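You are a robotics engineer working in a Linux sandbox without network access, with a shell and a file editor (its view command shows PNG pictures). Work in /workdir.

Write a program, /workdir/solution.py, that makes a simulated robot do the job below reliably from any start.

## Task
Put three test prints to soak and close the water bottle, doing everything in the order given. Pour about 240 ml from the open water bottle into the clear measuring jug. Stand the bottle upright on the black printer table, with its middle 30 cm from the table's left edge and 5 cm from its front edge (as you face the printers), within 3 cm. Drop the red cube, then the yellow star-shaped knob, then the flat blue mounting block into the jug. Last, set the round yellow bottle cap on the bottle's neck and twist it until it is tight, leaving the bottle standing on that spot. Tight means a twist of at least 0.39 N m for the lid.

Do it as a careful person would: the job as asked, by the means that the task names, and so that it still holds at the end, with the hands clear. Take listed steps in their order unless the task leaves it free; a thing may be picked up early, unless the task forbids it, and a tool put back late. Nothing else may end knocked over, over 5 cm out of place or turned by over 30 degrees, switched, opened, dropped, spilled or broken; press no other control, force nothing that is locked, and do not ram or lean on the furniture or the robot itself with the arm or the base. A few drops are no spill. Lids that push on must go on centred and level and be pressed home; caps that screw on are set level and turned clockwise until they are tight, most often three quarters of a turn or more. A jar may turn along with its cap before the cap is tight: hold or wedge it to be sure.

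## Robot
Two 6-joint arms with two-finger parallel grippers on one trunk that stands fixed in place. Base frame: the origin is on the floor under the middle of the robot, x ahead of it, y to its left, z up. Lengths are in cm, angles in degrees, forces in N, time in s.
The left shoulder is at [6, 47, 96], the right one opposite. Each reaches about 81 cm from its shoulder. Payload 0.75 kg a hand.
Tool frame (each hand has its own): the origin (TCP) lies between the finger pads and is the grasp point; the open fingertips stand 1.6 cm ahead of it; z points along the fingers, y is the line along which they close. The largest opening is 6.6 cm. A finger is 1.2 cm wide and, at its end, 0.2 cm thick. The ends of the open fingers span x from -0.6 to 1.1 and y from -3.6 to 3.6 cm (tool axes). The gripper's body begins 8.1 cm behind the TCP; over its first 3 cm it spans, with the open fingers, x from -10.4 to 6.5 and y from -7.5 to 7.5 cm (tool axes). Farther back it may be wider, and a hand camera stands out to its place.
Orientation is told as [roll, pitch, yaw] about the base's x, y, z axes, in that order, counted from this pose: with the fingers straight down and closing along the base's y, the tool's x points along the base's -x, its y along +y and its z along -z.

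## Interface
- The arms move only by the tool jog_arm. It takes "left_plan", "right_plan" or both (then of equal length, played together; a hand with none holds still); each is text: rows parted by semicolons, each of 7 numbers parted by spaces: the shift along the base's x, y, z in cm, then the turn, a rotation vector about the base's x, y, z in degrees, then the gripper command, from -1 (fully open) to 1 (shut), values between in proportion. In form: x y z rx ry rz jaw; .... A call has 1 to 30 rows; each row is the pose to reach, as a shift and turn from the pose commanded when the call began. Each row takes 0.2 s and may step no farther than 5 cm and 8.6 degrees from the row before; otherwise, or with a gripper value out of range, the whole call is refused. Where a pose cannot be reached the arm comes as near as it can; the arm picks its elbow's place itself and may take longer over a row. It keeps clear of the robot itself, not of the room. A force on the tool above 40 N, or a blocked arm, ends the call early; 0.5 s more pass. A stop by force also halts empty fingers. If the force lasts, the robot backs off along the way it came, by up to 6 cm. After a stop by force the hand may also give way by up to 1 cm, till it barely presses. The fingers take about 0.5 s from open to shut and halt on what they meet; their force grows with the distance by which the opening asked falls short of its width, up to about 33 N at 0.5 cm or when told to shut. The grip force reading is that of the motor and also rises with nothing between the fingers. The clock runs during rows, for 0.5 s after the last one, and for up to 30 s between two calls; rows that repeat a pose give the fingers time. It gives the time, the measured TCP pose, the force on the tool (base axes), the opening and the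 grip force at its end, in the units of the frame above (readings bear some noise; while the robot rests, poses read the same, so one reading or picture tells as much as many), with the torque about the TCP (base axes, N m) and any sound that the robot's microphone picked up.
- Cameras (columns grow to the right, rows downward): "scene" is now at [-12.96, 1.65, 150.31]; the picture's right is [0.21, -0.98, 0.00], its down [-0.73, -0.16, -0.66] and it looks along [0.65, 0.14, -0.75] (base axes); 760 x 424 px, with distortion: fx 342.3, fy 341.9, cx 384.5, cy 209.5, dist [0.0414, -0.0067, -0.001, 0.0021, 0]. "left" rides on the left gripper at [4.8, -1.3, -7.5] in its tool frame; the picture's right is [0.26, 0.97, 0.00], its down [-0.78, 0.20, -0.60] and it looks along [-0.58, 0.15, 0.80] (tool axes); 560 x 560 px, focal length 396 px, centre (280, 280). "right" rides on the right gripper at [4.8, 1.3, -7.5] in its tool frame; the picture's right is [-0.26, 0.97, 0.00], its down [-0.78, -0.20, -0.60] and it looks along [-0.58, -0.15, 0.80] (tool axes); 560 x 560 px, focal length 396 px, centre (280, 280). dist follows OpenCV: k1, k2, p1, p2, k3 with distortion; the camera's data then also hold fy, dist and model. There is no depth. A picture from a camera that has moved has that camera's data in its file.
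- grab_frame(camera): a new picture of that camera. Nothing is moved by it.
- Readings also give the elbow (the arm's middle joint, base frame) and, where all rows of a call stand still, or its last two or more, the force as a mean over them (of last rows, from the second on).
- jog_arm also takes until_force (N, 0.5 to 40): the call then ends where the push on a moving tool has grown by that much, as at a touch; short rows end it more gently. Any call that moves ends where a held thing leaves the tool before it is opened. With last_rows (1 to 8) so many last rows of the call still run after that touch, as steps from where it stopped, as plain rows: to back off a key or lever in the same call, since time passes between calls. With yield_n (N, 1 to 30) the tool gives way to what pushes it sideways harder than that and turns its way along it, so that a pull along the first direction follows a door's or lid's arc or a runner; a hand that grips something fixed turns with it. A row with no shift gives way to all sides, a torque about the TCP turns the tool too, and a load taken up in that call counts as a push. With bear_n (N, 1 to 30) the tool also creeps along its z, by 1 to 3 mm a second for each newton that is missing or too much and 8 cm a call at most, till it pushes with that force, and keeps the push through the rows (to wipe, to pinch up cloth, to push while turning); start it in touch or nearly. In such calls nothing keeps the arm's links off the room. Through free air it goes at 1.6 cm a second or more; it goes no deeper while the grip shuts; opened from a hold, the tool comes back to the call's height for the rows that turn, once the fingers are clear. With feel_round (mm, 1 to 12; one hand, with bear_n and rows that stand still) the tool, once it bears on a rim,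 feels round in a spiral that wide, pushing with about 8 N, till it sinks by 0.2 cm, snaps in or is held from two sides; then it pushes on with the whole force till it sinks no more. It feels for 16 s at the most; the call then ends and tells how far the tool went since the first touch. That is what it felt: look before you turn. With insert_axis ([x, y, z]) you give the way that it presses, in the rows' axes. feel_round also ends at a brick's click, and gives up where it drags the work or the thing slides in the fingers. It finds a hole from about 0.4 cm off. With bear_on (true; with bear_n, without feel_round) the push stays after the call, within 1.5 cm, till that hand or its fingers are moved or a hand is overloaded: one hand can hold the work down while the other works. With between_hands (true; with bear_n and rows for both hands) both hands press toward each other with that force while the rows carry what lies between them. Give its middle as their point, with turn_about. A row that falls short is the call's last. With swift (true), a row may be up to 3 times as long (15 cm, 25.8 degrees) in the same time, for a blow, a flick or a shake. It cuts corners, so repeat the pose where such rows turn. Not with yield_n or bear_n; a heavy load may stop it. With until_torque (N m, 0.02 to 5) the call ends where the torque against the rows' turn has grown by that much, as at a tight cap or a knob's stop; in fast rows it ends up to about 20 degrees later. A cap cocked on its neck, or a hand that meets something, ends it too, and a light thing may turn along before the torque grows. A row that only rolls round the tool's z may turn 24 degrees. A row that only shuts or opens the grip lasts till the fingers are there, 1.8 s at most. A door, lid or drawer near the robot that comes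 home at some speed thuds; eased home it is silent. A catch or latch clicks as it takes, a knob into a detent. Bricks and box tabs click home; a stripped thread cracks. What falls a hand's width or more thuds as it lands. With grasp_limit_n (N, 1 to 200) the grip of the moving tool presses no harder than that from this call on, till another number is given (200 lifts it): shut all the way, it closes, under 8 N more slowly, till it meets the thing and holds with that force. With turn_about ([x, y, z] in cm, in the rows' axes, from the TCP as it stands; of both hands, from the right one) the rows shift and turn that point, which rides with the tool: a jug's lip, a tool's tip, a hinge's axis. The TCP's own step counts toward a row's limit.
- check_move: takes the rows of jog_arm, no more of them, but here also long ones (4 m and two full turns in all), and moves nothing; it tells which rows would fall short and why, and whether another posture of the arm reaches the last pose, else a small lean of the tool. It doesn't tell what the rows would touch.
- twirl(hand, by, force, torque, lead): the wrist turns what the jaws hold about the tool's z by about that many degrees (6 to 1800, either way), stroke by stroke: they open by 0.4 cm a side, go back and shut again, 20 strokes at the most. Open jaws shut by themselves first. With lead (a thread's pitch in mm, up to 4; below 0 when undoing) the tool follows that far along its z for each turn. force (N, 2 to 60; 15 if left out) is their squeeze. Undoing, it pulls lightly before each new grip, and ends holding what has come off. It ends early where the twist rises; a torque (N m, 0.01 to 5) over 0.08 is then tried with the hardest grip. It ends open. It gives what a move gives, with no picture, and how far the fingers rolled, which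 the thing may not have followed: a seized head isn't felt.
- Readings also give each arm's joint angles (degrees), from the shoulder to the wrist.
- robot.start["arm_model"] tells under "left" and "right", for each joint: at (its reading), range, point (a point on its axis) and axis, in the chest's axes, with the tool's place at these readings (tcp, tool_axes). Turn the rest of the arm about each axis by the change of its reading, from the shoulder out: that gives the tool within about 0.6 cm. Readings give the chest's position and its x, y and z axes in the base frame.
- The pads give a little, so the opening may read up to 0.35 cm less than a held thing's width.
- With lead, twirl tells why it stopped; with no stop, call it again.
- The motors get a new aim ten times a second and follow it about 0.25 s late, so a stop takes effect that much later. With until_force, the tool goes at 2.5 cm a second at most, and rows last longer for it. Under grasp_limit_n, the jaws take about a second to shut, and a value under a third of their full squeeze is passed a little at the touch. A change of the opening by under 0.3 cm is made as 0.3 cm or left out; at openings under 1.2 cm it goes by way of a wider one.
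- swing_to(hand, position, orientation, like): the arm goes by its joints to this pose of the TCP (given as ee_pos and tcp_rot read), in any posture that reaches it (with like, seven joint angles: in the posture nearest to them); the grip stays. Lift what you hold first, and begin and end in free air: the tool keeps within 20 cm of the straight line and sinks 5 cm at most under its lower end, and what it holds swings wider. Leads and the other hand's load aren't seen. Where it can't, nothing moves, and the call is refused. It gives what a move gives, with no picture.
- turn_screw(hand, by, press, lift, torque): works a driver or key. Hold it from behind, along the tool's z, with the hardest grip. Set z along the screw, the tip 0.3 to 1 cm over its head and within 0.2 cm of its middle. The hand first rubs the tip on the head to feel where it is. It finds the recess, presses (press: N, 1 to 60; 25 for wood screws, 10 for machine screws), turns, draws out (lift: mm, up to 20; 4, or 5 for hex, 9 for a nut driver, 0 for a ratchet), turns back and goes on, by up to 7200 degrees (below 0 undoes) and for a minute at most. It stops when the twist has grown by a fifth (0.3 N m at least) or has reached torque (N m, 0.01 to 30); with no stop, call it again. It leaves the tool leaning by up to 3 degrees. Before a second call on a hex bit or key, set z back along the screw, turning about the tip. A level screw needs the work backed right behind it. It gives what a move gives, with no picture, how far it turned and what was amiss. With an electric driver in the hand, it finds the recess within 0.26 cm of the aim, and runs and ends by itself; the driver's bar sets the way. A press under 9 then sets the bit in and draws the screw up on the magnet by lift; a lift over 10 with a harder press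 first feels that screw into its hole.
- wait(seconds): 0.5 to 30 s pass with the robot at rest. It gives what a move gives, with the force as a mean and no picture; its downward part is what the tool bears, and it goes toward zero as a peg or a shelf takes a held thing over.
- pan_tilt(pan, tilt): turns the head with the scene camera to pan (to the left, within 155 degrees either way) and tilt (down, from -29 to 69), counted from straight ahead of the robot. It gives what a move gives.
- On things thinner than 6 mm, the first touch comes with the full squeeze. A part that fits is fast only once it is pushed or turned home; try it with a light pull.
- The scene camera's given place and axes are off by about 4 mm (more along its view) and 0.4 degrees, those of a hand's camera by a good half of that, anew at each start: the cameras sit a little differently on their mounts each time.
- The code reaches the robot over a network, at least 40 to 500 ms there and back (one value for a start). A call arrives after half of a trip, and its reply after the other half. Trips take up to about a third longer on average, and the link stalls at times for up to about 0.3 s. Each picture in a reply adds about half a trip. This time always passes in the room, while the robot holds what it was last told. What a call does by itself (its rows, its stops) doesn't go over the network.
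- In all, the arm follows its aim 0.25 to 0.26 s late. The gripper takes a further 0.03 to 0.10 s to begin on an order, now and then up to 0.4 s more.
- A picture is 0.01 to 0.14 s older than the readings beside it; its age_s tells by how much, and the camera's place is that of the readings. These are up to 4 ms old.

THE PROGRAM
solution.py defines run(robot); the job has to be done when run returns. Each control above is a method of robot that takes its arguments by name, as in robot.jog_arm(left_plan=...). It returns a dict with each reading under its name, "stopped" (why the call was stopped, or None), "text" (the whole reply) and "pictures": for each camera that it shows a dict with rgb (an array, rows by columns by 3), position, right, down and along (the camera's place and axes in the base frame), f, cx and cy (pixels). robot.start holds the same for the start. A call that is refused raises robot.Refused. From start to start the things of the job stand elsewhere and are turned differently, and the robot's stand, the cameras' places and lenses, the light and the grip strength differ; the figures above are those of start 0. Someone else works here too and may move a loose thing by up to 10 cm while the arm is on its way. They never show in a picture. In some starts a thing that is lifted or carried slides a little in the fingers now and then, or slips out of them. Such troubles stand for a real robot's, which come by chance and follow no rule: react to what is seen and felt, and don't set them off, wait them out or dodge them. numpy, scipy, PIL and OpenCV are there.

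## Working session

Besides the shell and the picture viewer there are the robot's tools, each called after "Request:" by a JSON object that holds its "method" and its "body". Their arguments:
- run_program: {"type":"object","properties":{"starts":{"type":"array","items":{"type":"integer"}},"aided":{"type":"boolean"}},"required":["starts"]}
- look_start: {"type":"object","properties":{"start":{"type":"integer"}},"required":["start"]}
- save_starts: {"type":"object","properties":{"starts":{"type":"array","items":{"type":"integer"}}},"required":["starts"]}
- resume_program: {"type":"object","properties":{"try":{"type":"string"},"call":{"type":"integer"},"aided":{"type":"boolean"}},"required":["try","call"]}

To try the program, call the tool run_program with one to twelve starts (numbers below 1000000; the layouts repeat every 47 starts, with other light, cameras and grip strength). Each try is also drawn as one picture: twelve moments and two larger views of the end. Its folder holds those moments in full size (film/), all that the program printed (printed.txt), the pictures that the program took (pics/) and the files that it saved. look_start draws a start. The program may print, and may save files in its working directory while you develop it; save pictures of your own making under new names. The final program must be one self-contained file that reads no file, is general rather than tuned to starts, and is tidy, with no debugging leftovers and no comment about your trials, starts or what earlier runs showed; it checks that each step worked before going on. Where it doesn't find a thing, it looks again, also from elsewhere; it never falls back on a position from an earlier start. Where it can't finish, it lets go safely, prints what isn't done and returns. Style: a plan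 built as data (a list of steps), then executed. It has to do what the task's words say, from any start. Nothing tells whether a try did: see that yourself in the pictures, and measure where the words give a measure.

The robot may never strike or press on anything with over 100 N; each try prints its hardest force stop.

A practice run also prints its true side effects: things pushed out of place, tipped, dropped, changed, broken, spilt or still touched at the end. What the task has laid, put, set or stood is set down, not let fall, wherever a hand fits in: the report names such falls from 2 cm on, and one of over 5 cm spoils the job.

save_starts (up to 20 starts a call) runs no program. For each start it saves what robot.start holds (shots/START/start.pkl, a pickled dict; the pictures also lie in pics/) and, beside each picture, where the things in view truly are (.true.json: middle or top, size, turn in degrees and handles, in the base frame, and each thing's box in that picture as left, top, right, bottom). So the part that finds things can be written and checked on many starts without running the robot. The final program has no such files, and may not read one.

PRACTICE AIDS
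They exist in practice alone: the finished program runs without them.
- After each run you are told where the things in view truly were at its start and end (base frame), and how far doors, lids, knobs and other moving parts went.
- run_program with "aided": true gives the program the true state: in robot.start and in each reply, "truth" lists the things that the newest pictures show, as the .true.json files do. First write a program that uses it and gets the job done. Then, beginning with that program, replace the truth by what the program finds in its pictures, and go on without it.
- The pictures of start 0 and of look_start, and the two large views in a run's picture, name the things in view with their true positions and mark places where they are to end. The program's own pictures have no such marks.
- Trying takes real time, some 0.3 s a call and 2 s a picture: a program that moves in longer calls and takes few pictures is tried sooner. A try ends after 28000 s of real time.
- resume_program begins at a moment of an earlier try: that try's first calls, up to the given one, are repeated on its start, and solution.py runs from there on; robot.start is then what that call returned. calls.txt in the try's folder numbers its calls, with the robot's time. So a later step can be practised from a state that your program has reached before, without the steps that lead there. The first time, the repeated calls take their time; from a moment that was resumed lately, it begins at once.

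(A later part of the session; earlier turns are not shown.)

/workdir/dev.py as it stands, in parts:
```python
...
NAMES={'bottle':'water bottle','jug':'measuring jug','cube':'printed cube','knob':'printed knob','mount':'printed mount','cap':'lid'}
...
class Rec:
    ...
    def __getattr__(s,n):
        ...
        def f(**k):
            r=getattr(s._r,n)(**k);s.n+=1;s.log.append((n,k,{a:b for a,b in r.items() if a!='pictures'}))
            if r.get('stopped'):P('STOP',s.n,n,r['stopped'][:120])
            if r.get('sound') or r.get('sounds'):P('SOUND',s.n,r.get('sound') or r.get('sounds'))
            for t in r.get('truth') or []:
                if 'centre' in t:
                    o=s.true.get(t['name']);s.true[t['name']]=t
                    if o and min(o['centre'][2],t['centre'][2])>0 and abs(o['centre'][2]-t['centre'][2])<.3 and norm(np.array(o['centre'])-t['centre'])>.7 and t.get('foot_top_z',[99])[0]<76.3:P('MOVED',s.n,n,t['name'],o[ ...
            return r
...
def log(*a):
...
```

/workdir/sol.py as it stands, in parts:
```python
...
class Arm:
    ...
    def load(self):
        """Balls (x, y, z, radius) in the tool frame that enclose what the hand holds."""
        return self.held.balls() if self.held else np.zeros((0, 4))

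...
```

```bash
cd /workdir; cat src/g_job.py src/h_pour.py
```

```text
# ---------------------------------------------------------------- the job

# Hand poses (x, y, z, heading, dip, roll) from which the table is surveyed, and where the hands wait.
SURVEY = {
    "left": [(40, 28, 106, -100, 40, 140), (40, 2, 106, -60, 60, -150), (28, 24, 108, -70, 30, -120),
             (38, 30, 104, 10, 100, 100), (40, 22, 106, 30, 120, 100), (30, 14, 106, -60, 80, 0),
             (14, 2, 106, 20, 70, 40), (18, 16, 108, 10, 40, 120)],
    "right": [(38, -30, 106, 100, 30, 100), (40, -28, 104, 90, 70, -70), (36, -18, 104, 40, 110, -40),
              (32, 2, 110, 80, 60, 150), (30, -8, 106, 70, 80, 20), (16, -2, 108, -20, 30, -130),
              (18, -24, 106, 20, 40, -120), (24, -30, 104, -20, 60, -120)]}
PARKED = {"left": (20, 36, 112, -30, 80, 0), "right": (20, -36, 112, 30, 80, 0)}
UNSURVEYED = [Box((20, -100, 0), (200, 100, 99)), Box((62, -100, 0), (200, 100, 200)), Box((-50, -100, 0), (20, 100, 90))]

Way = namedtuple("Way", "number joints room cost")


def grid(*choices):
    """All combinations of the choices, one array for each."""
    return [values.ravel() for values in np.meshgrid(*choices, indexing="ij")]


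class Workplace:
    """Moving about and looking."""

    def __init__(self, robot):
        self.robot, self.room, self.scene, self.finished = robot, None, None, []
        self.arms = {hand: Arm(robot, hand) for hand in HANDS}
        self.left, self.right = self.arms["left"], self.arms["right"]

    def other(self, arm):
        return self.right if arm is self.left else self.left

    def obstacles(self, arm, *without):
        other = self.other(arm)
        return (self.room.obstacles(*without) if self.room else UNSURVEYED) + [Balls(*arm_balls(other, other.joints, other.opening))]

    def go(self, arm, joints):
        """Takes a free way to a posture, slowly where it is narrow."""
        obstacles = self.obstacles(arm)
        path = free_way(arm, joints, obstacles)
        room = ndimage.minimum_filter1d(clearance(arm, path, obstacles, arm.opening), 5)
        arm.follow(path, np.clip(0.7 * room, 1, 4), 7)

    def go_to_pose(self, arm, pose):
        self.go(arm, arm.chain.inverse(np.array(pose[:3]), tool_axes(*pose[3:]), 1))

    def park(self, arm):
        self.go_to_pose(arm, PARKED[arm.name])

    def back_out(self, arm, distance=5.0):
        """Draws the hand straight out from among the things, in the direction with the most room."""
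        tcp, axes = arm.pose
        ways = [arm.line(tcp + distance * unit(share * UP - (1 - share) * axes[:, 2]), axes) for share in (0.1, 0.3, 0.5, 0.7, 1)]
        ways = [way for way in ways if way is not None]
        rooms = [np.minimum(clearance(arm, way, self.obstacles(arm), arm.opening), 2) for way in ways]
        if ways:
            arm.follow(ways[np.argmax([3 * room.min() + room.mean() for room in rooms])], 0.8)

    def best_way(self, arm, places, turns, cost, handled=(), opening=MAX_OPENING, least=0.4, plenty=2.0, bends=(1, -1)):
        """Of many ways (axis 0), each a short list of poses (axis 1), the cheapest that the arm can go."""
        joints = np.concatenate([arm.chain.inverse(places, turns, bent) for bent in bends])
        opening = np.tile(np.broadcast_to(opening, cost.shape), len(bends))
        travel = np.abs(joints[:, 0] - arm.joints).max(1) / 100 + (joints[:, 0, 4] * arm.bent < 0)
        cost = np.tile(cost, len(bends)) + travel + 3.0 * ~arm.workable(joints, 15).all(1)
        smooth = np.abs(np.diff(joints, axis=1, prepend=joints[:, :1])).max((1, 2)) < 70
        ways = np.flatnonzero(arm.workable(joints, 7).all(1) & smooth)
        obstacles, handled, best = self.obstacles(arm, *handled), self.room.bodies(handled), Way(0, None, 0.0, np.inf)
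        for batch in np.array_split(ways[np.argsort(cost[ways])], len(ways) // 100 + 1):
            if not len(batch) or cost[batch[0]] > best.cost:
                break
            room = clearance(arm, joints[batch], obstacles, opening[batch, None], handled).min(1)
            total = np.where(room > least, cost[batch] + 10 * np.maximum(plenty - room, 0), np.inf)
            if total.min() < best.cost:
                at = total.argmin()
                best = Way(batch[at] % len(places), joints[batch[at]], room[at], total[at])
        if best.joints is None:
            raise Trouble(f"the {arm.name} hand has no room")
        return best

    def aim_camera(self, arm, points, eyes, cost):
        """Moves the hand's camera to one of these places, so that it sees the points past the fingers."""
        which, roll, raised = grid(np.arange(len(eyes)), np.arange(0, 360, 15), [-20, -12, -4])
        sight = unit(points.mean(0) - eyes[which])
        turns = tool_axes(heading_of(sight), -np.degrees(np.arcsin(sight[:, 2])), roll) @ about(0, raised) @ arm.mount[1].T
        places = eyes[which] - turns @ arm.mount[0]
        hidden = 1 - arm.window.sees(arm.window.project((points - places[:, None]) @ turns)).mean(1)
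        way = self.best_way(arm, places[:, None], turns[:, None], cost[which] + 30 * hidden, least=1.5, plenty=3)
        self.go(arm, way.joints[0])
        arm.rest(1.0)

    def look(self, camera):
        """A view in which the arms and what they hold are marked as hidden."""
        if camera == "scene":
            view = View(camera, self.robot.grab_frame(camera=camera)["pictures"][camera])
            view.place, view.axes = self.scene or view.told
        else:
            view = self.arms[camera].look()
        for arm in self.arms.values():
            centres, radii = arm_balls(arm, arm.joints, arm.opening)
            shown = len(arm.load) if arm.name == camera else None
            view.cover_balls(centres[:shown], radii[:shown])
        log("view", view)
        return view

    def tour(self, arms):
        """Views of the table from all round."""
        views = []
        for arm in arms:
            arm.grip(MAX_OPENING)
            for pose in SURVEY[arm.name]:
                joints = arm.chain.inverse(np.array(pose[:3]), tool_axes(*pose[3:]), 1)
                if self.room is None or clearance(arm, joints, self.obstacles(arm), MAX_OPENING) > 2:
                    self.go(arm, joints)
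                    arm.rest()
                    views.append(self.look(arm.name))
            self.park(arm)
        return views

    def search(self, name, views):
        return OUTLINES[name].search(views, (self.room.spot(0, 58)[:2], self.room.spot(26, 0)[:2]), self.room.corner[2])

    def find_things(self, views):
        held = [arm.held.name for arm in self.arms.values() if arm.held]
        for name in OUTLINES:
            if name not in held + self.finished:
                found = self.search(name, views)
                log("found", name, found)
                self.room.things.pop(name, None)
                if found.quality > RECOGNISED[name]:
                    self.room.things[name] = found[:2]

    def place_of(self, name):
        if name not in self.room.things:
            raise Trouble(f"the {name} is not found")
        return self.room.things[name][0]

    def check_places(self, *names):
        """Makes sure that none of these things is seen elsewhere than where it was."""
        views = [self.look(camera) for camera in ("scene", *HANDS)]
        for name in names:
            if name in self.room.things:
                found = OUTLINES[name].fit(views, self.place_of(name))
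                log("check", name, found.foot - self.place_of(name), round(found.quality, 2))
                if found.quality < 1.5 * RECOGNISED[name]:
                    found = max(found, self.search(name, views), key=lambda found: found.quality)
                    log("   search", name, found.foot - self.place_of(name), round(found.quality, 2))
                if found.quality > RECOGNISED[name] and norm(found.foot - self.place_of(name)) > 1.0:
                    raise Trouble(f"the {name} has been moved")

    def survey(self):
        """Calibrates the arms on the table's pattern, and finds the table and the things."""
        for arm in self.arms.values():
            arm.learn_mount(self.robot.start)
            self.park(arm)
        self.robot.pan_tilt(pan=0, tilt=50)
        views = [self.look("scene"), *self.tour(self.arms.values())]
        points = calibrate(self.arms, views)
        self.scene = views[0].place, views[0].axes
        self.room = Room(*find_corner(views, np.median(points[:, 2])))
        log("corner", self.room.corner, self.room.heading)
        self.find_things(views[1:])
        for name in OUTLINES:
            self.place_of(name)
# ---------------------------------------------------------------- the bottle

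GRIP_HEIGHT = 9.3
CARRY_HEIGHT = 16.5
FIRM = 25


def around(foot, radius, heights):
    """Points on rings around an upright axis."""
    heading, height = grid(np.arange(0, 360, 30), heights)
    return foot + radius * level(heading) + height[:, None] * UP


class Pouring(Workplace):
    """Taking the bottle, pouring from it and standing it."""

    def __init__(self, robot):
        super().__init__(robot)
        self.fills = []

    def grasp_bottle(self, arm, natural, bends):
        """Comes up to the bottle's shoulder, slides down around its body and grips. Returns where it stands."""
        foot = self.place_of("bottle")
        heading, dip = grid(natural + np.arange(-80, 81, 5), [8, 14])
        steps = np.array([(-7, 17.5), (0.5, 17), (0.5, 13), (0.5, GRIP_HEIGHT)])
        places = foot + steps[:, :1] * level(heading)[:, None] + steps[:, 1:] * UP
        turns = np.repeat(tool_axes(heading, dip)[:, None], len(steps), 1)
        way = self.best_way(arm, places, turns, dip / 4 + np.abs(heading - natural) / 15, ["bottle"], bends=bends)
        places, axes, across = places[way.number], turns[way.number, 0], level(heading[way.number] + 90)
        arm.grip(MAX_OPENING)
        self.go(arm, way.joints[0])
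        arm.rest()
        seen = OUTLINES["bottle"].fit([self.look(arm.name)], foot)
        log("bottle", heading[way.number], dip[way.number], way.room, seen.foot - foot, seen.quality)
        if seen.quality < RECOGNISED["bottle"] or norm(seen.foot - foot) > 1.2:
            raise Trouble("the bottle is not where it was")
        self.check_places("bottle", "jug")
        shift = across * (across @ (seen.foot - foot))
        arm.reach(places[1] + shift, axes, within=0.15)
        arm.reach(places[3] + shift, axes, 1.0)
        arm.grip(0, FIRM)
        if arm.opening < 4.5:
            raise Trouble("the fingers missed the bottle")
        return foot + shift

    def take_bottle(self):
        arm = self.right
        if not arm.held:
            arm.held = HeldBottle(arm, self.grasp_bottle(arm, 20, (-1,)))
            del self.room.things["bottle"]
        self.carry_bottle()

    def carry_bottle(self):
        """Brings the held bottle upright and higher than the jug."""
        arm, bottle = self.right, self.right.held
        tcp, axes = arm.pose
        upright = bottle.upright(heading_of(axes[:, 2]))
        rise = self.room.corner[2] + CARRY_HEIGHT - (tcp + upright @ bottle.foot)[2]
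        arm.reach(tcp + rise * UP, axes, 1.5)
        arm.reach(tcp + rise * UP, upright, 1.5, 4)
        self.check_bottle()

    def check_bottle(self):
        arm = self.right
        if not arm.held.update(arm.look_at_fingers()):
            log("label not recognised")
        if arm.opening < 4:
            raise Trouble("the bottle has slipped out")

    def pouring_poses(self, heading, height, tilts):
        """Poses that tip the bottle to the hand's left until its mouth is over the jug."""
        bottle, left = self.right.held, level(heading + 90)
        turns = bottle.upright(heading)[..., None, :, :] @ about(2, -np.append(tilts, 88))
        mouth = self.place_of("jug") + np.multiply.outer(height, UP) - 1.0 * left
        away = 8 * ramp(tilts, 66, 10)[:, None] * UP - 2 * ramp(tilts, 60, 0)[:, None] * left[..., None, :]
        return (mouth - turns[..., -1, :, :] @ bottle.mouth)[..., None, :] + away, turns[..., :-1, :, :]

    def watch_jug(self):
        foot = self.place_of("jug")
        heading, distance, height = grid(np.arange(80, 200, 10), [21, 24], [6.5, 8])
        eyes = foot + distance[:, None] * level(heading) + height[:, None] * UP
        self.aim_camera(self.left, around(foot, 5.5, [0, 2, 4, 6, 14.5]), eyes, np.abs(heading - 125) / 15 + height + distance / 3)

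    def tip_bottle(self, amount, empty):
        """Tips the bottle further, step by step, while the left camera follows the water in the jug.

        Each level that is read tells how much the bottle held at first. Without a picture of the empty jug
        the tilt alone decides."""
        arm, goal = self.right, 80.0
        for _ in range(10):
            arm.roll(arm.held.tilt(arm.pose[1]) - goal, 0.3 if self.fills else 0.6)
            arm.rest(5)
            self.check_bottle()
            tilt = arm.held.tilt(arm.pose[1])
            kept = np.interp(tilt, TILTS, KEPT)
            seen = water_in_jug(empty, self.look("left"), self.place_of("jug")) if empty else 0
            if seen > 25 and seen + kept < KEPT[0] + 50:
                self.fills.append(seen + kept)
            fill = np.median(self.fills[-3:]) if self.fills else 0
            missing = amount - max(0, kept and np.clip(seen + kept, fill - 10, fill + 10) - kept if seen > 25 else fill - kept)
            log("tilt", np.array([goal, tilt, seen, missing]), np.array(self.fills), arm.pose[0] + arm.pose[1] @ arm.held.mouth - self.place_of("jug"))
            if missing < 6 or tilt > 99:
                break
            goal = min(tilt + 4, 100, np.interp(missing * (0.8 if missing > 45 else 1) - kept, -KEPT, TILTS))
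        arm.roll(tilt - 66, 4)
        return amount - missing

    def pour(self, amount):
        arm = self.right
        self.watch_jug()
        self.take_bottle()
        self.check_places("jug")
        heading, height = grid(np.arange(-50, 71, 5), [18.5, 19.3, 20.1, 21])
        places, turns = self.pouring_poses(heading, height, np.array([0, 25, 50, 66, 82, 98]))
        way = self.best_way(arm, places, turns, np.abs(heading - 10) / 15 + 2 * height, opening=arm.opening,
                            least=0.5, plenty=1.0, bends=(arm.bent,))
        heading, height = heading[way.number], height[way.number]
        log("pour", heading, height, way.room)
        arm.reach(places[way.number, 0], turns[way.number, 0], 1.5, 4)
        self.check_places("jug")
        path = arm.track(*self.pouring_poses(heading, height, np.arange(1, 67)), arm.joints)
        if path is None:
            raise Trouble("the bottle cannot be tipped here")
        arm.follow(path, 1.5, 4)
        self.check_bottle()
        arm.reach(*(pose[0] for pose in self.pouring_poses(heading, height, np.array([68]))), 0.5, 1, within=0.4)
        self.check_places("jug")
        empty = None if self.fills else self.look("left")
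        poured = self.tip_bottle(amount, empty)
        arm.follow(path[::-1], 1.5, 4)
        log("poured", poured, empty and water_in_jug(empty, self.look("left"), self.place_of("jug")))
        if poured < 0.9 * amount:
            raise Trouble("too little water is in the jug")
        self.park(self.left)

    def stand_bottle(self):
        """Stands the bottle on its spot, unless it is there."""
        arm, spot = self.right, self.room.spot(*BOTTLE_SPOT)
        if not arm.held and norm(self.place_of("bottle") - spot) < 1.8:
            return
        self.take_bottle()
        self.check_places(*OUTLINES)
        bottle = arm.held
        heading, aside, out = grid(np.arange(-40, 91, 5), np.arange(0, 360, 45), [0, 0.8, 1.6])
        feet, turns = spot + out[:, None] * level(aside), bottle.upright(heading)
        steps = np.array([(0, CARRY_HEIGHT), (0, 8), (0, 1.0), (0, 0)])
        places = (feet - turns @ bottle.foot)[:, None] + steps[:, :1] * level(heading)[:, None] + steps[:, 1:] * UP
        way = self.best_way(arm, places, np.repeat(turns[:, None], len(steps), 1), np.abs(heading - 20) / 15 + 10 * out,
                            ["table"], plenty=1.2, bends=(arm.bent,))
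        places, foot, heading = places[way.number], feet[way.number], heading[way.number]
        arm.reach(places[0], turns[way.number], 1.5, 4)
        self.check_bottle()
        axes = bottle.upright(heading)
        arm.reach(foot - axes @ bottle.foot + 1.5 * UP, axes, 1.5, within=0.3)
        self.check_bottle()
        axes = bottle.upright(heading)
        arm.reach(foot - axes @ bottle.foot - 0.5 * UP, axes, 0.3, 1)
        arm.rest()
        tcp, axes = arm.pose
        log("stood", heading, way.room, tcp + axes @ bottle.foot - spot, bottle.tilt(axes), arm.force)
        arm.grip(MAX_OPENING)
        arm.held, self.room.things["bottle"] = None, (np.append((tcp + axes @ bottle.foot)[:2], spot[2]), 0.0)
        arm.reach(arm.pose[0] - 6 * level(heading) + UP, axes, 1.0)
        self.back_out(arm)
        self.park(arm)
        self.check_places("bottle")
```

```bash
cd /workdir; cat src/i_pick.py src/j_cap.py src/k_run.py; cat lay.py ed.py e21.py e23.py sv.py
```

```text
# ---------------------------------------------------------------- small things

# A way to pinch a thing: the size of the part that is pinched (length, width, or diameter alone), the height of
# the pinch, the height of the surface that the fingertips stay above, and what speaks against it.
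Pinch = namedtuple("Pinch", "size height floor cost")
PINCHES = {"cube": [Pinch((3, 3), 2.0, 0.2, 0), Pinch((3, 3), 2.6, 1.0, 2)],
           "knob": [Pinch((1.9,), 2.2, 1.2, 0), Pinch((4.8,), 0.85, 0, 1)],
           "mount": [Pinch((5, 4.05), 0.85, 0, 0)],
           "cap": [Pinch((3.2,), 0.85, 0, 0)]}
TIP_GAP = 0.25


def pinch_width(pinch, closing):
    """How wide the part is along a direction (degrees from its own heading)."""
    return np.full(np.shape(closing), pinch.size[0]) if len(pinch.size) == 1 else np.abs(level(closing)[..., :2]) @ pinch.size


def pinch_poses(pinch, foot, closing, dip, lean, opening):
    """Poses from which the hand looks at a thing, comes down over it, and pinches it."""
    axes = tool_axes(closing - 90, dip)
    beyond = (pinch.height - pinch.floor - TIP_GAP - 0.6 * np.abs(np.cos(np.radians(dip)))) / np.sin(np.radians(dip))
    back = np.array([2.5, 0, 0]) + 1.6 - np.minimum(beyond, 1.6)[..., None]
    steps = np.array([3.0, 1.5, 0])[:, None] * UP - back[..., None] * axes[..., None, :, 2]
    leaning = turn(level(closing - 90) * np.asarray(lean)[..., None])
    height = pinch.height + np.abs(np.sin(np.radians(lean))) * opening / 2
    places = foot + np.asarray(height)[..., None, None] * UP + steps @ leaning.mT
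    return places, np.repeat((leaning @ axes)[..., None, :, :], 3, -3)


Pick = namedtuple("Pick", "cost arm pinch closing dip lean opening joints")


class Picking(Pouring):
    """Picking up the small things, setting them aside and dropping them into the jug."""

    def best_pinch(self, arm, name, pinch, closing, dip, lean, play):
        foot, heading = self.place_of(name), self.room.things[name][1]
        opening = np.minimum(pinch_width(pinch, closing) + np.abs(lean) / 30 + play, MAX_OPENING)
        askew = np.abs(wrap(closing, 90)) * (len(pinch.size) > 1)
        cost = pinch.cost + askew / 5 + np.abs(lean) / 3 + np.abs(dip - 90) / 20 + 5 * (1.8 - play)
        way = self.best_way(arm, *pinch_poses(pinch, foot, heading + closing, dip, lean, opening), cost,
                            [name, "table"], opening, least=-1.0, plenty=1.5)
        return Pick(way.cost, arm, pinch, *(values[way.number] for values in (closing, dip, lean, opening)), way.joints)

    def plan_pick(self, name, arms, leans=(-12, 0, 12)):
        """The best way to pinch a thing: a rough search, then a fine one around its result."""
        self.place_of(name)
        picks = []
        for arm, pinch in product(arms, PINCHES[name]):
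            with suppress(Trouble):
                rough = self.best_pinch(arm, name, pinch, *grid(np.arange(0, 360, 15), np.arange(20, 161, 10), leans, [1.4]))
                picks.append(self.best_pinch(arm, name, pinch, *grid(
                    rough.closing + np.arange(-15, 16, 3), rough.dip + np.arange(-9, 10, 3),
                    rough.lean + np.linspace(-max(leans), max(leans), len(leans) * 3 - 2), [1.0, 1.4, 1.8])))
        if not picks:
            raise Trouble(f"no hand fits around the {name}")
        return min(picks, key=lambda pick: pick.cost)

    def pick_up(self, name, pick):
        arm, (expected, heading) = pick.arm, self.room.things[name]
        arm.grip(pick.opening)
        self.go(arm, pick.joints[0])
        arm.rest()
        seen = OUTLINES[name].fit([self.look(arm.name)], expected)
        log("pick", name, arm.name, np.array([pick.cost, heading + pick.closing - 90, pick.dip, pick.lean, pick.opening]), seen.foot - expected, round(seen.heading - heading), round(seen.quality, 2))
        if seen.quality < RECOGNISED[name] or norm(seen.foot - expected) > 0.8:
            raise Trouble(f"the {name} is not where it was")
        places, turns = pinch_poses(pick.pinch, seen.foot, heading + pick.closing, pick.dip, pick.lean, pick.opening)
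        arm.reach(places[1], turns[1], 0.8, within=0.2)
        arm.reach(places[2], turns[2], 0.4, within=0.15)
        log("   at", arm.pose[0] - places[2], arm.force)
        arm.grip(0, FIRM)
        self.check_grip(arm, name)
        arm.held = Held(name, arm, seen.foot)
        del self.room.things[name]
        arm.reach(places[1], turns[1], 0.6)
        arm.reach(places[0], turns[0], 0.8)
        log("   opening", arm.opening)
        self.check_grip(arm, name)
        return arm

    def check_grip(self, arm, name):
        if arm.opening < 0.8:
            raise Trouble(f"the {name} is not in the fingers")

    def holder(self, name):
        return next((arm for arm in self.arms.values() if arm.held and arm.held.name == name), None)

    def set_down(self, arm):
        """Sets a held thing down on the nearest free part of the table, well away from the bottle's spot."""
        held, spot = arm.held, self.room.spot(*BOTTLE_SPOT)
        front, left, turned = grid(np.arange(2.5, 21, 1.5), np.arange(BOTTLE_SPOT[1] + 15, 54, 2), np.arange(-90, 91, 30))
        feet, axes = self.room.spot(front, left), about(2, turned) @ held.axes
        places = (feet - axes @ held.foot)[:, None] + np.array([5, 0])[:, None] * UP
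        way = self.best_way(arm, places, np.repeat(axes[:, None], 2, 1), norm(feet - spot) / 3 + np.abs(turned) / 60,
                            ["table"], arm.opening + 1.8, plenty=1.2, bends=(arm.bent,))
        foot, place, axes = feet[way.number], places[way.number, 1], axes[way.number]
        self.go(arm, way.joints[0])
        arm.reach(place + UP, axes, 0.8, within=0.2)
        arm.reach(place - 0.3 * UP, axes, 0.3)
        arm.rest()
        log("down", front[way.number], left[way.number], arm.pose[0] - place, arm.force)
        self.check_grip(arm, held.name)
        arm.grip(min(arm.opening + 1.8, MAX_OPENING))
        arm.held, self.room.things[held.name] = None, (foot, turned[way.number])
        arm.reach(place + 3 * UP - 2.5 * axes[:, 2], axes, 0.8)
        seen = OUTLINES[held.name].fit([self.look(arm.name)], foot)
        log("   lies", seen.foot - foot, seen.quality)
        if seen.quality < RECOGNISED[held.name]:
            raise Trouble(f"the {held.name} does not lie where it was put")
        self.room.things[held.name] = seen[:2]

    def floats(self, name, views):
        """Whether the views agree that something of this thing's colour is in the jug."""
        heading, radius, height = grid(np.arange(0, 360, 10), np.arange(0, 4.6, 0.5), np.arange(1, 8, 0.5))
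        points = self.place_of("jug") + radius[:, None] * level(heading) + height[:, None] * UP
        kind = {"cube": "red", "knob": "yellow", "mount": "blue"}[name]
        shown = [np.ma.array(view.sample(evidence(view, kind), view.project(points)), mask=~view.sees(view.project(points)))
                 for view in views]
        agreed = np.ma.stack(shown).min(0).filled(0) * (np.ma.stack(shown).count(0) > 1)
        log("floats", name, [round(float((values.filled(0) > 0.3).mean()), 2) for values in shown], (agreed > 0.3).mean(), agreed.max())
        return (agreed > 0.3).mean() > 0.005

    def drop_in_jug(self, name):
        if name in self.finished:
            return
        arm = self.holder(name) or self.pick_up(name, self.plan_pick(name, self.arms.values()))
        heading, dip, height, aside = grid(np.arange(0, 360, 15), np.arange(10, 171, 10), np.arange(10, 19.1, 1.5), [-1.5, 0, 1.5])
        axes = tool_axes(heading, dip)
        low = self.place_of("jug") + height[:, None] * UP + aside[:, None] * level(heading) - axes @ arm.load[0, :3]
        rise = np.maximum(JUG_HEIGHT + 4.5 - height, 1)[:, None, None] * np.array([1, 0.5, 0])[:, None]
        places = low[:, None] + rise * unit(UP - axes[:, None, :, 2]) / unit(UP - axes[:, None, :, 2])[..., 2:]
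        way = self.best_way(arm, places, np.repeat(axes[:, None], 3, 1), height + np.abs(aside), opening=arm.opening + 1,
                            least=0.6, plenty=1.2, bends=(arm.bent,))
        log("drop", heading[way.number], dip[way.number], height[way.number], aside[way.number], way.room)
        places, axes = places[way.number], axes[way.number]
        self.go(arm, way.joints[0])
        self.check_places("jug")
        arm.reach(places[2], axes, 1.0)
        self.check_grip(arm, name)
        arm.grip(arm.opening + 1)
        arm.held = None
        arm.rest()
        arm.reach(places[0], axes, 1.0)
        self.park(arm)
        arm.grip(MAX_OPENING)
        if not self.floats(name, [self.look(camera) for camera in ("scene", *HANDS)]):
            log("NOT SEEN IN JUG")
        self.finished.append(name)
# ---------------------------------------------------------------- the cap

SQUEEZED_RING = Outline([Prism("pale yellow", lobed(1.55, 0.07, 2), 19.6, 19.9)], 180)
CAP_SEAT = 20.6


class Capping(Picking):
    """Closing the bottle."""

    def upright_pinch(self):
        """The best way to take the cap from straight above, which screwing it on calls for."""
        return self.best_pinch(self.right, "cap", PINCHES["cap"][0], *grid(np.arange(0, 360, 10), [90], [0], [1.8]))

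    def clear_cap(self):
        """Sets the cap aside if the bottle on its spot would leave no room to take it from above."""
        arm = self.holder("cap")
        if not arm:
            if norm(self.place_of("cap") - self.room.spot(*BOTTLE_SPOT)) > 13:
                with suppress(Trouble):
                    if self.upright_pinch().cost < 5:
                        return
            arm = self.pick_up("cap", self.plan_pick("cap", [self.right], [0]))
        self.set_down(arm)
        self.park(arm)

    def cap_poses(self, foot, heading):
        """Poses with the camera straight above the bottle's neck, and with the held cap on its seat."""
        arm, turns = self.right, np.stack([tool_axes(heading, 102), tool_axes(heading, 90)], -3)
        places = [foot + 34 * UP - turns[..., 0, :, :] @ arm.mount[0], foot + CAP_SEAT * UP - turns[..., 1, :, :] @ arm.held.foot]
        return np.stack(places, -2), turns

    def check_cap(self):
        """Measures where the cap is between the fingers."""
        held, view = self.right.held, self.right.look_at_fingers()
        view.place, view.axes = TOOL_DOWN @ view.place, TOOL_DOWN @ view.axes
        seen = OUTLINES["cap"].fit([view], TOOL_DOWN @ held.foot)
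        log("cap in hand", held.foot, TOOL_DOWN @ seen.foot, seen.quality, view)
        held.foot = TOOL_DOWN @ seen.foot

    def seat_cap(self):
        arm, foot = self.right, self.place_of("bottle")
        heading = np.arange(0, 360, 10)
        places, turns = self.cap_poses(foot, heading)
        roll = arm.chain.inverse(places[:, 1], turns[:, 1], 1)[:, 5]
        way = self.best_way(arm, places, turns, np.abs(np.nan_to_num(roll) + 45) / 40, ["bottle"], arm.opening, bends=(1,))
        self.go(arm, way.joints[0])
        for _ in range(4):
            arm.rest()
            self.check_cap()
            neck = SQUEEZED_RING.fit([self.look(arm.name)], foot)
            log("ring", heading[way.number], way.joints[1], neck.foot - foot, neck.quality)
            (above, seat), (tilted, axes) = self.cap_poses(neck.foot, heading[way.number])
            arm.reach(seat + 1.3 * UP, axes, 0.7, within=0.08)
            log("   above", arm.pose[0] - seat)
            arm.reach(seat + 0.2 * UP, axes, 0.15)
            arm.bear(8, bear_n=3)
            log("   borne", arm.pose[0] - seat)
            if (arm.pose[0] - seat)[2] > 0.45:
                arm.bear(3, bear_n=4, feel_round=3)
                log("   felt", arm.pose[0] - seat)
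            if (arm.pose[0] - seat)[2] < 0.45:
                return
            arm.reach(arm.pose[0] + 2 * UP, axes, 0.3)
            arm.reach(above, tilted, 1.0)
        raise Trouble("the cap does not go onto the neck")

    def close_bottle(self):
        arm, steady = self.right, self.left
        self.clear_cap()
        self.stand_bottle()
        self.room.things["bottle"] = self.grasp_bottle(steady, -45, (1, -1)), 0.0
        self.pick_up("cap", self.upright_pinch())
        self.check_cap()
        self.seat_cap()
        arm.held = None
        steady.grip(0, 40)
        for _ in range(2):
            rolled, stopped = arm.twirl(720, force=15, torque=1.4 * TIGHT, lead=3)
            log("twirl", rolled, stopped, arm.pose[0] - self.place_of("bottle"), arm.joints[5])
        self.finished.append("cap")
        arm.grip(MAX_OPENING)
        self.back_out(arm)
        self.park(arm)
        steady.grip(MAX_OPENING)
        tcp, axes = steady.pose
        steady.reach(tcp + 7.5 * UP, axes, 1.0)
        steady.reach(tcp + 8 * UP - 7.5 * level(heading_of(axes[:, 2])), axes, 1.5)
        self.park(steady)
        self.check_places("bottle")
# ---------------------------------------------------------------- the plan

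class Job(Capping):
    """Carries out steps, and recovers from what goes wrong in them."""

    TRIES = 5

    def recover(self):
        """Frees the hands that hold nothing, and finds all things anew."""
        for arm in (self.right, self.left):
            arm.rest()
            if arm.held and arm.opening < 0.8:
                arm.held = None
            if self.holder("bottle") is arm:
                self.carry_bottle()
                continue
            if not arm.held:
                arm.grip(min(arm.opening + 1.5, MAX_OPENING))
            self.back_out(arm, 7)
            if not arm.held:
                self.park(arm)
        self.find_things(self.tour([arm for arm in self.arms.values() if not arm.held]))

    def carry_out(self, step, arguments):
        """Returns whether the step was done."""
        for attempt in range(self.TRIES):
            try:
                if attempt and self.room:
                    self.recover()
                step(self, *arguments)
                return True
            except (Trouble, self.robot.Refused) as trouble:
                print("trouble:", trouble)
        return False

    def let_go(self):
        """Puts down what the hands hold and takes them away."""
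        for arm in (self.right, self.left):
            with suppress(Trouble, self.robot.Refused):
                if self.holder("bottle") is arm:
                    self.stand_bottle()
                elif arm.held:
                    self.set_down(arm)
                arm.grip(MAX_OPENING)
                self.back_out(arm, 7)
                self.park(arm)


PLAN = [
    ("find the table and the things", Job.survey, ()),
    ("make room around the bottle's spot", Job.clear_cap, ()),
    ("pour the water into the jug", Job.pour, (WATER,)),
    ("stand the bottle on its spot", Job.stand_bottle, ()),
    ("drop the red cube into the jug", Job.drop_in_jug, ("cube",)),
    ("drop the yellow knob into the jug", Job.drop_in_jug, ("knob",)),
    ("drop the blue mounting block into the jug", Job.drop_in_jug, ("mount",)),
    ("screw the cap on tight", Job.close_bottle, ()),
    ("leave the bottle on its spot", Job.stand_bottle, ()),
]


def run(robot):
    job = Job(robot)
    for number, (words, step, arguments) in enumerate(PLAN):
        if not job.carry_out(step, arguments):
            job.let_go()
            print("not done:", "; ".join(words for words, _, _ in PLAN[number:]))
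            return
        log("done", words, job)
    print("all steps are done")
from dev import *
import json
def layout(s,cls=None):
    T={}
    for c in['scene','left','right']:
        for t in json.load(open(f'/workdir/shots/{s}/pics/000_{c}.true.json'))['things']:T.setdefault(t['name'],t)
    J=restore('015_start2/state55.pkl');J.__class__=cls or sol.Picking
    J.room=Room(np.array(T['printer table']['top'])-[10,-17,0],0.)
    for n,m in NAMES.items():
        c=np.array(T[m]['centre'],float);c[2]=76
        if n=='jug':c-=1.45*level(T[m]['yaw'])
        J.room.things[n]=c,T[m]['yaw']
    return J
def sub(f,a,b):
    f='/workdir/src/'+f;s=open(f).read();assert s.count(a)==1,(f,a,s.count(a));open(f,'w').write(s.replace(a,b))
def cut(f,a,z,b):
    """replace from a up to (not including) z; z None = end"""
    f='/workdir/src/'+f;s=open(f).read();assert s.count(a)==1,(f,a,s.count(a));i=s.index(a);j=s.index(z,i+1) if z else len(s);open(f,'w').write(s[:i]+b+s[j:])
from dev import *
import sys
L=pickle.load(open(f'runs/{sys.argv[1]}/log.pkl','rb'))
h=sys.argv[2]
for i,(n,k,r) in enumerate(L):
    if len(sys.argv)>3 and i<int(sys.argv[3]):continue
    if h+'_ee_pos' in r and (n=='wait' or h in str(k)):print(i,n,{a:(b if 'plan' not in a else b.count(';')+1) for a,b in k.items() if a not in('position','orientation','hand')},r['time_s'],r[h+'_ee_pos'],r[h+'_joint angles'],r[h+'_width'],r[h+'_contact_force'],r.get('stopped') or '')
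from dev import *
import sys
L=pickle.load(open(f'runs/{sys.argv[1]}/log.pkl','rb'))
for i,(n,k,r) in enumerate(L):
    for t in r.get('truth',[]) or []:
        if t['name']==sys.argv[2]:print(i,n,t['centre'],t['yaw'],t['tilt'])
import sys
from dev import *
from mont import mont
V=pickle.load(open('runs/'+sys.argv[1]+'/V.pkl','rb'))
if len(sys.argv)>4:V=[V[i] for i in eval(sys.argv[4])]
mont([v.rgb[...,::-1] for v in V],int(sys.argv[2]),'v/a.png',float(sys.argv[3]))
```

```bash
cd /workdir; python3 - <<'P'
s=open('dev.py').read()
s=s.replace("if 'centre' in t:\n","if 'centre' in t and t['name'] in NAMES.values():\n")
open('dev.py','w').write(s)
P
grep -v 'scrap\|bolt' runs/026_start6/o.txt | tail -32 | cut -c1-220; python3 - <<'P'
import pickle
L=pickle.load(open('/workdir/runs/026_start6/log.pkl','rb'))
for i,(n,k,r) in enumerate(L):
    if n=='twirl':
        print(i,k);print({a:b for a,b in r.items() if a not in('truth','text') and not a.startswith('left') and not a.startswith('chest')})
P
```

```text
274 floats knob (0.19 0.00 0.00) 0.00 0.00
274 NOT SEEN IN JUG
== done drop the yellow knob into the jug state 274 t 482.30
278 pick mount right [1.77 90.39 90. 0. 5.85] [-0.02 0.07 0. ] 0 1.00
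282 at [0.04 0.05 0.02] [1.5 1.3 4.8]
285 opening 3.90
285 drop 90 50 14.50 0.00 1.26
289 check jug [0.02 -0.01 0. ] 0.41
298 floats mount (0.22 0.02 0.00) 0.00 0.35
298 NOT SEEN IN JUG
== done drop the blue mounting block into the jug state 298 t 520.80
302 bottle -50 8 2.51 [-0.19 0.12 0. ] 0.43
305 check bottle [-0.16 0.11 0. ] 0.30
305 check jug [0.01 0. 0. ] 0.47
314 pick cap right [0.69 20. 90. 0. 5. ] [0.1 -0.07 0. ] 0 0.96
318 at [-0.11 -0.05 -0.05] [-0.6 -1.1 5.6]
321 opening 3.07
322 cap in hand [-0.09 -0. 1.77] [-0.16 0.08 1.77] 0.59
325 cap in hand [-0.16 0.08 1.77] [0.06 0.2 1.77] 0.62
326 ring 90 [49.72 13.87 86.48 -0.24 79.67 -40.23] [0.03 -0.1 0. ] 0.51
329 above [-0.06 0.01 1.26]
331 borne [0.13 0.08 0.93]
STOP 332 jog_arm stopped in row 3 (right hand): it sank and bears again, or is held from two sides; the commanded pose is now the measure
332 felt [0.45 0.59 0.26]
STOP 334 twirl the force on the tool changed by as much as was asked; the commanded pose is now the measured one
334 twirl 190.00 the force on the tool changed by as much as was asked; the commanded pose is now the measured one [0.51 0.43 25.73] 152.37
STOP 335 twirl the jaws are shut, and hold nothing
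335 twirl 0.00 the jaws are shut, and hold nothing [0.51 0.49 25.92] 152.31
345 check bottle [0.26 -0.1 0. ] 0.51
== done screw the cap on tight state 345 t 646.90
== done leave the bottle on its spot state 345 t 646.90
all steps are done
334 {'hand': 'right', 'by': 720, 'force': 15, 'torque': 0.5459999999999999, 'lead': 3}
{'stopped': 'the force on the tool changed by as much as was asked; the commanded pose is now the measured one', 'time_s': 620.0, 'right_ee_pos': [34.59, -14.05, 101.5], 'right_tcp_rot': [2.4, -2.6, -100.3], 'right_contact_force': [-7.0, -8.8, -7.5], 'right_wrist_torque': [0.23, -0.32, 0.05], 'right_width': 6.58, 'right_finger_force': 0.0, 'right_joint angles': [50.6, 16.1, 0.0, 77.2, -3.3, 87.7, 150.9], 'right_elbow': [14.9, -36.2, 123.2], 'head pan, tilt': [-0.1, 50.0], 'fingers rolled': 190.0, 'strokes': 2}
335 {'hand': 'right', 'by': 720, 'force': 15, 'torque': 0.5459999999999999, 'lead': 3}
{'stopped': 'the jaws are shut, and hold nothing', 'time_s': 625.1, 'right_ee_pos': [34.59, -13.99, 101.69], 'right_tcp_rot': [2.3, -2.4, -100.3], 'right_contact_force': [-1.2, -0.7, -1.4], 'right_mean force': [-0.56, -0.38, -1.16], 'right_wrist_torque': [0.07, 0.06, 0.02], 'right_width': 0.0, 'right_finger_force': 14.2, 'right_joint angles': [50.5, 16.1, 0.0, 76.9, -3.2, 88.0, 150.9], 'right_elbow': [14.9, -36.2, 123.2], 'head pan, tilt': [-0.1, 50.0], 'fingers rolled': 0.0, 'strokes': 0}
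```

```bash
cd /workdir; python3 e21.py 026_start6 right 318 | cut -c1-250; python3 e23.py 026_start6 lid | tail -12;  python3 e23.py 026_start6 'water bottle' | tail -12; ls runs/026_start6 runs/026_start6/film
```

```text
318 wait {'seconds': 0.5} 551.8 [46.9, -29.91, 77.63] [23.2, 34.0, 0.0, 97.7, -1.7, 47.8, 2.1] 4.94 [-0.6, -1.1, 5.6] 
319 jog_arm {'right_plan': 4, 'grasp_limit_n': 25} 553.8 [46.91, -29.87, 77.6] [23.2, 34.0, 0.0, 97.7, -1.4, 47.7, 1.5] 3.07 [3.0, 0.5, 6.7] 
320 jog_arm {'right_plan': 5} 555.5 [46.9, -29.89, 78.91] [23.4, 32.6, 0.0, 97.2, -2.1, 49.9, 2.3] 3.07 [-0.6, -0.7, -9.3] 
321 jog_arm {'right_plan': 8} 557.7 [46.95, -29.71, 83.24] [23.5, 27.6, 0.0, 96.0, -1.7, 55.6, 1.9] 3.07 [-1.1, 0.8, -9.3] 
323 jog_arm {'right_plan': 18} 562.1 [35.55, -11.55, 101.8] [54.0, 27.3, 0.0, 60.0, -9.1, 101.2, -37.9] 3.04 [-11.7, -17.6, -7.6] 
324 wait {'seconds': 0.5} 563.2 [35.55, -11.55, 101.81] [54.1, 27.3, 0.0, 60.0, -9.1, 101.3, -37.9] 3.04 [-12.5, -16.5, -6.9] 
327 jog_arm {'right_plan': 8} 565.8 [34.21, -14.33, 99.28] [50.0, 14.3, 0.0, 84.0, -1.9, 80.9, -41.5] 3.04 [12.2, 15.8, 2.5] 
328 wait {'seconds': 0.5} 566.9 [34.18, -14.45, 99.31] [49.9, 14.1, 0.0, 84.3, -1.8, 80.8, -41.6] 3.04 [11.6, 15.0, 2.1] 
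329 jog_arm {'right_plan': 3} 568.1 [34.25, -14.54, 99.4] [49.6, 14.2, 0.0, 84.0, -1.5, 81.3, -42.0] 3.04 [-10.7, -11.0, -5.4] 
330 jog_arm {'right_plan': 10} 570.7 [34.45, -14.43, 99.07] [49.6, 14.1, 0.0, 84.7, -1.6, 79.7, -41.6] 3.04 [5.8, 8.5, 19.6] 
331 jog_arm {'right_plan': 8, 'bear_n': 3} 572.9 [34.44, -14.47, 99.07] [49.6, 14.1, 0.0, 84.7, -1.7, 79.8, -41.6] 3.04 [-0.4, 1.3, 6.0] 
332 jog_arm {'right_plan': 3, 'bear_n': 4, 'feel_round': 3} 583.8 [34.76, -13.95, 98.4] [50.5, 16.6, 0.0, 82.5, -3.5, 81.2, -40.6] 3.07 [8.6, 11.4, 8.7] stopped in row 3 (right hand): it sank and bears again, or is held from two sides; the commanded 
334 twirl {'by': 720, 'force': 15, 'torque': 0.5459999999999999, 'lead': 3} 620.0 [34.59, -14.05, 101.5] [50.6, 16.1, 0.0, 77.2, -3.3, 87.7, 150.9] 6.58 [-7.0, -8.8, -7.5] the force on the tool changed by as much as was asked; the commanded pose is n
335 twirl {'by': 720, 'force': 15, 'torque': 0.5459999999999999, 'lead': 3} 625.1 [34.59, -13.99, 101.69] [50.5, 16.1, 0.0, 76.9, -3.2, 88.0, 150.9] 0.0 [-1.2, -0.7, -1.4] the jaws are shut, and hold nothing
336 jog_arm {'right_plan': 4} 627.1 [34.6, -13.99, 101.7] [50.5, 16.1, 0.0, 76.9, -3.2, 88.0, 150.9] 6.6 [-0.8, 0.6, -2.0] 
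337 jog_arm {'right_plan': 9} 629.6 [34.71, -13.79, 106.51] [50.6, 16.9, 0.0, 66.4, -3.2, 97.6, 150.8] 6.6 [-11.6, -15.3, -9.7] 
338 jog_arm {'right_plan': 21} 634.4 [20.42, -35.88, 112.97] [40.6, -37.7, 0.0, 109.7, -2.7, 98.5, 8.7] 6.6 [5.4, 7.0, 7.2] 
334 twirl [34.6, -14.7, 97.3] 143.0 1
335 twirl [34.6, -14.6, 97.3] 143.0 1
336 jog_arm [34.6, -14.6, 97.3] 143.0 1
337 jog_arm [34.6, -14.6, 97.3] 143.0 1
338 jog_arm [34.6, -14.6, 97.3] 143.0 1
339 jog_arm [34.2, -15.0, 97.2] 143.0 0
340 jog_arm [34.2, -15.0, 97.2] 143.0 0
341 jog_arm [34.2, -15.0, 97.2] 143.0 0
342 jog_arm [34.2, -15.0, 97.2] 143.0 0
343 grab_frame [34.2, -15.0, 97.2] 143.0 0
344 grab_frame [34.2, -15.0, 97.2] 143.0 0
345 grab_frame [34.2, -15.0, 97.2] 143.0 0
334 twirl [34.4, -14.8, 86.7] -164.0 1
335 twirl [34.4, -14.8, 86.7] -164.0 1
336 jog_arm [34.4, -14.8, 86.7] -164.0 1
337 jog_arm [34.4, -14.8, 86.7] -164.0 1
338 jog_arm [34.4, -14.8, 86.7] -164.0 1
339 jog_arm [34.2, -15.0, 86.6] -164.0 0
340 jog_arm [34.2, -15.0, 86.6] -164.0 0
341 jog_arm [34.2, -15.0, 86.6] -164.0 0
342 jog_arm [34.2, -15.0, 86.6] -164.0 0
343 grab_frame [34.2, -15.0, 86.6] -164.0 0
344 grab_frame [34.2, -15.0, 86.6] -164.0 0
345 grab_frame [34.2, -15.0, 86.6] -164.0 0
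runs/026_start6:
V.pkl
calls.txt
film
film.png
log.pkl
o.txt
pics
printed.txt
solution.py
state138.pkl
state160.pkl
state249.pkl
state274.pkl
state298.pkl
state345.pkl
state57.pkl
state78.pkl

runs/026_start6/film:
00_0s.png
01_30s.png
02_52s.png
03_94s.png
04_155s.png
05_192s.png
06_244s.png
07_330s.png
08_438s.png
09_521s.png
10_562s.png
11_647s.png
```

```bash
cd /workdir; python3 - <<'P'
import pickle,glob
for f in sorted(glob.glob('/workdir/runs/*/log.pkl')):
    try:L=pickle.load(open(f,'rb'))
    except Exception as e:continue
    for i,(n,k,r) in enumerate(L):
        if n=='twirl':
            p=L[i-1][2]
            print(f.split('/')[-2],i,k,'\n   before',p.get('time_s'),p.get('right_ee_pos'),p.get('right_joint angles'),p.get('right_width'))
            print('   ',r['text'][:330].replace('\n',' | '), r['right_joint angles'],r.get('fingers rolled'),r.get('strokes'))
            print('   ',[(t['name'],t['centre'],t['yaw'],t['tilt']) for t in r.get('truth') or [] if t['name'] in('lid','water bottle')])
P
grep -il twirl runs/*/calls.txt
```

```text
022_start2 22 {'hand': 'right', 'by': 720, 'force': 15, 'torque': 0.6, 'lead': 3} 
   before None None None None
    time_s: 356.4 | left_ee_pos: [33.81, -11.14, 84.61] | left_tcp_rot: [-2.1, -81.8, -45.5] | left_contact_force: [0.5, -3.4, -0.9] | left_mean force: [0.0, 2.63, 3.77] | left_wrist_torque: [-0.01, -0.07, -0.01] | left_width: 5.33 | left_finger_force: 22.3 | left_joint angles: [71.6, 50.2, 0.0, 90.4, -146.6, 46.8, 159.6] | left_elbow: [14.48, 21.51, [51.2, 24.4, 0.0, 73.7, 1.6, 83.3, 5.7] 0.0 0
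    [('water bottle', [35.3, -10.0, 86.7], -174.0, 0), ('lid', [35.2, -10.0, 97.3], -52.0, 0)]
022_start2 26 {'hand': 'right', 'by': 720, 'force': 15, 'torque': 0.6, 'lead': 3} 
   before None None None None
    time_s: 386.9 | left_ee_pos: [33.76, -11.19, 84.65] | left_tcp_rot: [-3.1, -81.8, -44.6] | left_contact_force: [-0.1, 0.3, -0.5] | left_mean force: [-0.42, 0.43, -0.53] | left_wrist_torque: [-0.16, -0.22, -0.03] | left_width: 5.25 | left_finger_force: 18.5 | left_joint angles: [71.7, 50.1, 0.0, 90.4, -146.6, 46.7, 159.7] | left_elbow: [14.41, 21. [51.7, 24.5, 0.0, 73.6, 1.9, 83.1, 131.0] 289.0 4
    [('water bottle', [34.9, -9.7, 86.7], 177.0, 1), ('lid', [34.8, -9.6, 97.1], 38.0, 1)]
026_start6 334 {'hand': 'right', 'by': 720, 'force': 15, 'torque': 0.5459999999999999, 'lead': 3} 
   before 585.2 [34.79, -13.94, 98.4] [50.5, 16.5, 0.0, 82.6, -3.6, 81.1, -40.6] 3.07
    time_s: 620.0 | left_ee_pos: [33.89, -15.24, 84.82] | left_tcp_rot: [-10.1, -81.3, -40.1] | left_contact_force: [1.1, -6.5, -2.0] | left_wrist_torque: [0.05, 0.04, 0.09] | left_width: 5.33 | left_finger_force: 28.6 | left_joint angles: [72.0, 54.4, 0.0, 79.5, -145.3, 40.1, 157.0] | left_elbow: [14.6, 20.49, 108.6] | right_ee_pos: [34.59, -14.05,  [50.6, 16.1, 0.0, 77.2, -3.3, 87.7, 150.9] 190.0 2
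    [('water bottle', [34.4, -14.8, 86.7], -164.0, 1), ('lid', [34.6, -14.7, 97.3], 143.0, 1)]
026_start6 335 {'hand': 'right', 'by': 720, 'force': 15, 'torque': 0.5459999999999999, 'lead': 3} 
   before 620.0 [34.59, -14.05, 101.5] [50.6, 16.1, 0.0, 77.2, -3.3, 87.7, 150.9] 6.58
    time_s: 625.1 | left_ee_pos: [33.88, -15.23, 84.82] | left_tcp_rot: [-10.0, -81.3, -40.2] | left_contact_force: [0.7, -4.2, -0.7] | left_mean force: [1.28, -4.5, -0.85] | left_wrist_torque: [0.05, 0.08, 0.0] | left_width: 5.33 | left_finger_force: 28.6 | left_joint angles: [72.0, 54.4, 0.0, 79.6, -145.4, 40.1, 157.1] | left_elbow: [14.6, 20.49, 1 [50.5, 16.1, 0.0, 76.9, -3.2, 88.0, 150.9] 0.0 0
    [('water bottle', [34.4, -14.8, 86.7], -164.0, 1), ('lid', [34.6, -14.6, 97.3], 143.0, 1)]
runs/022_start2/calls.txt
runs/026_start6/calls.txt
```

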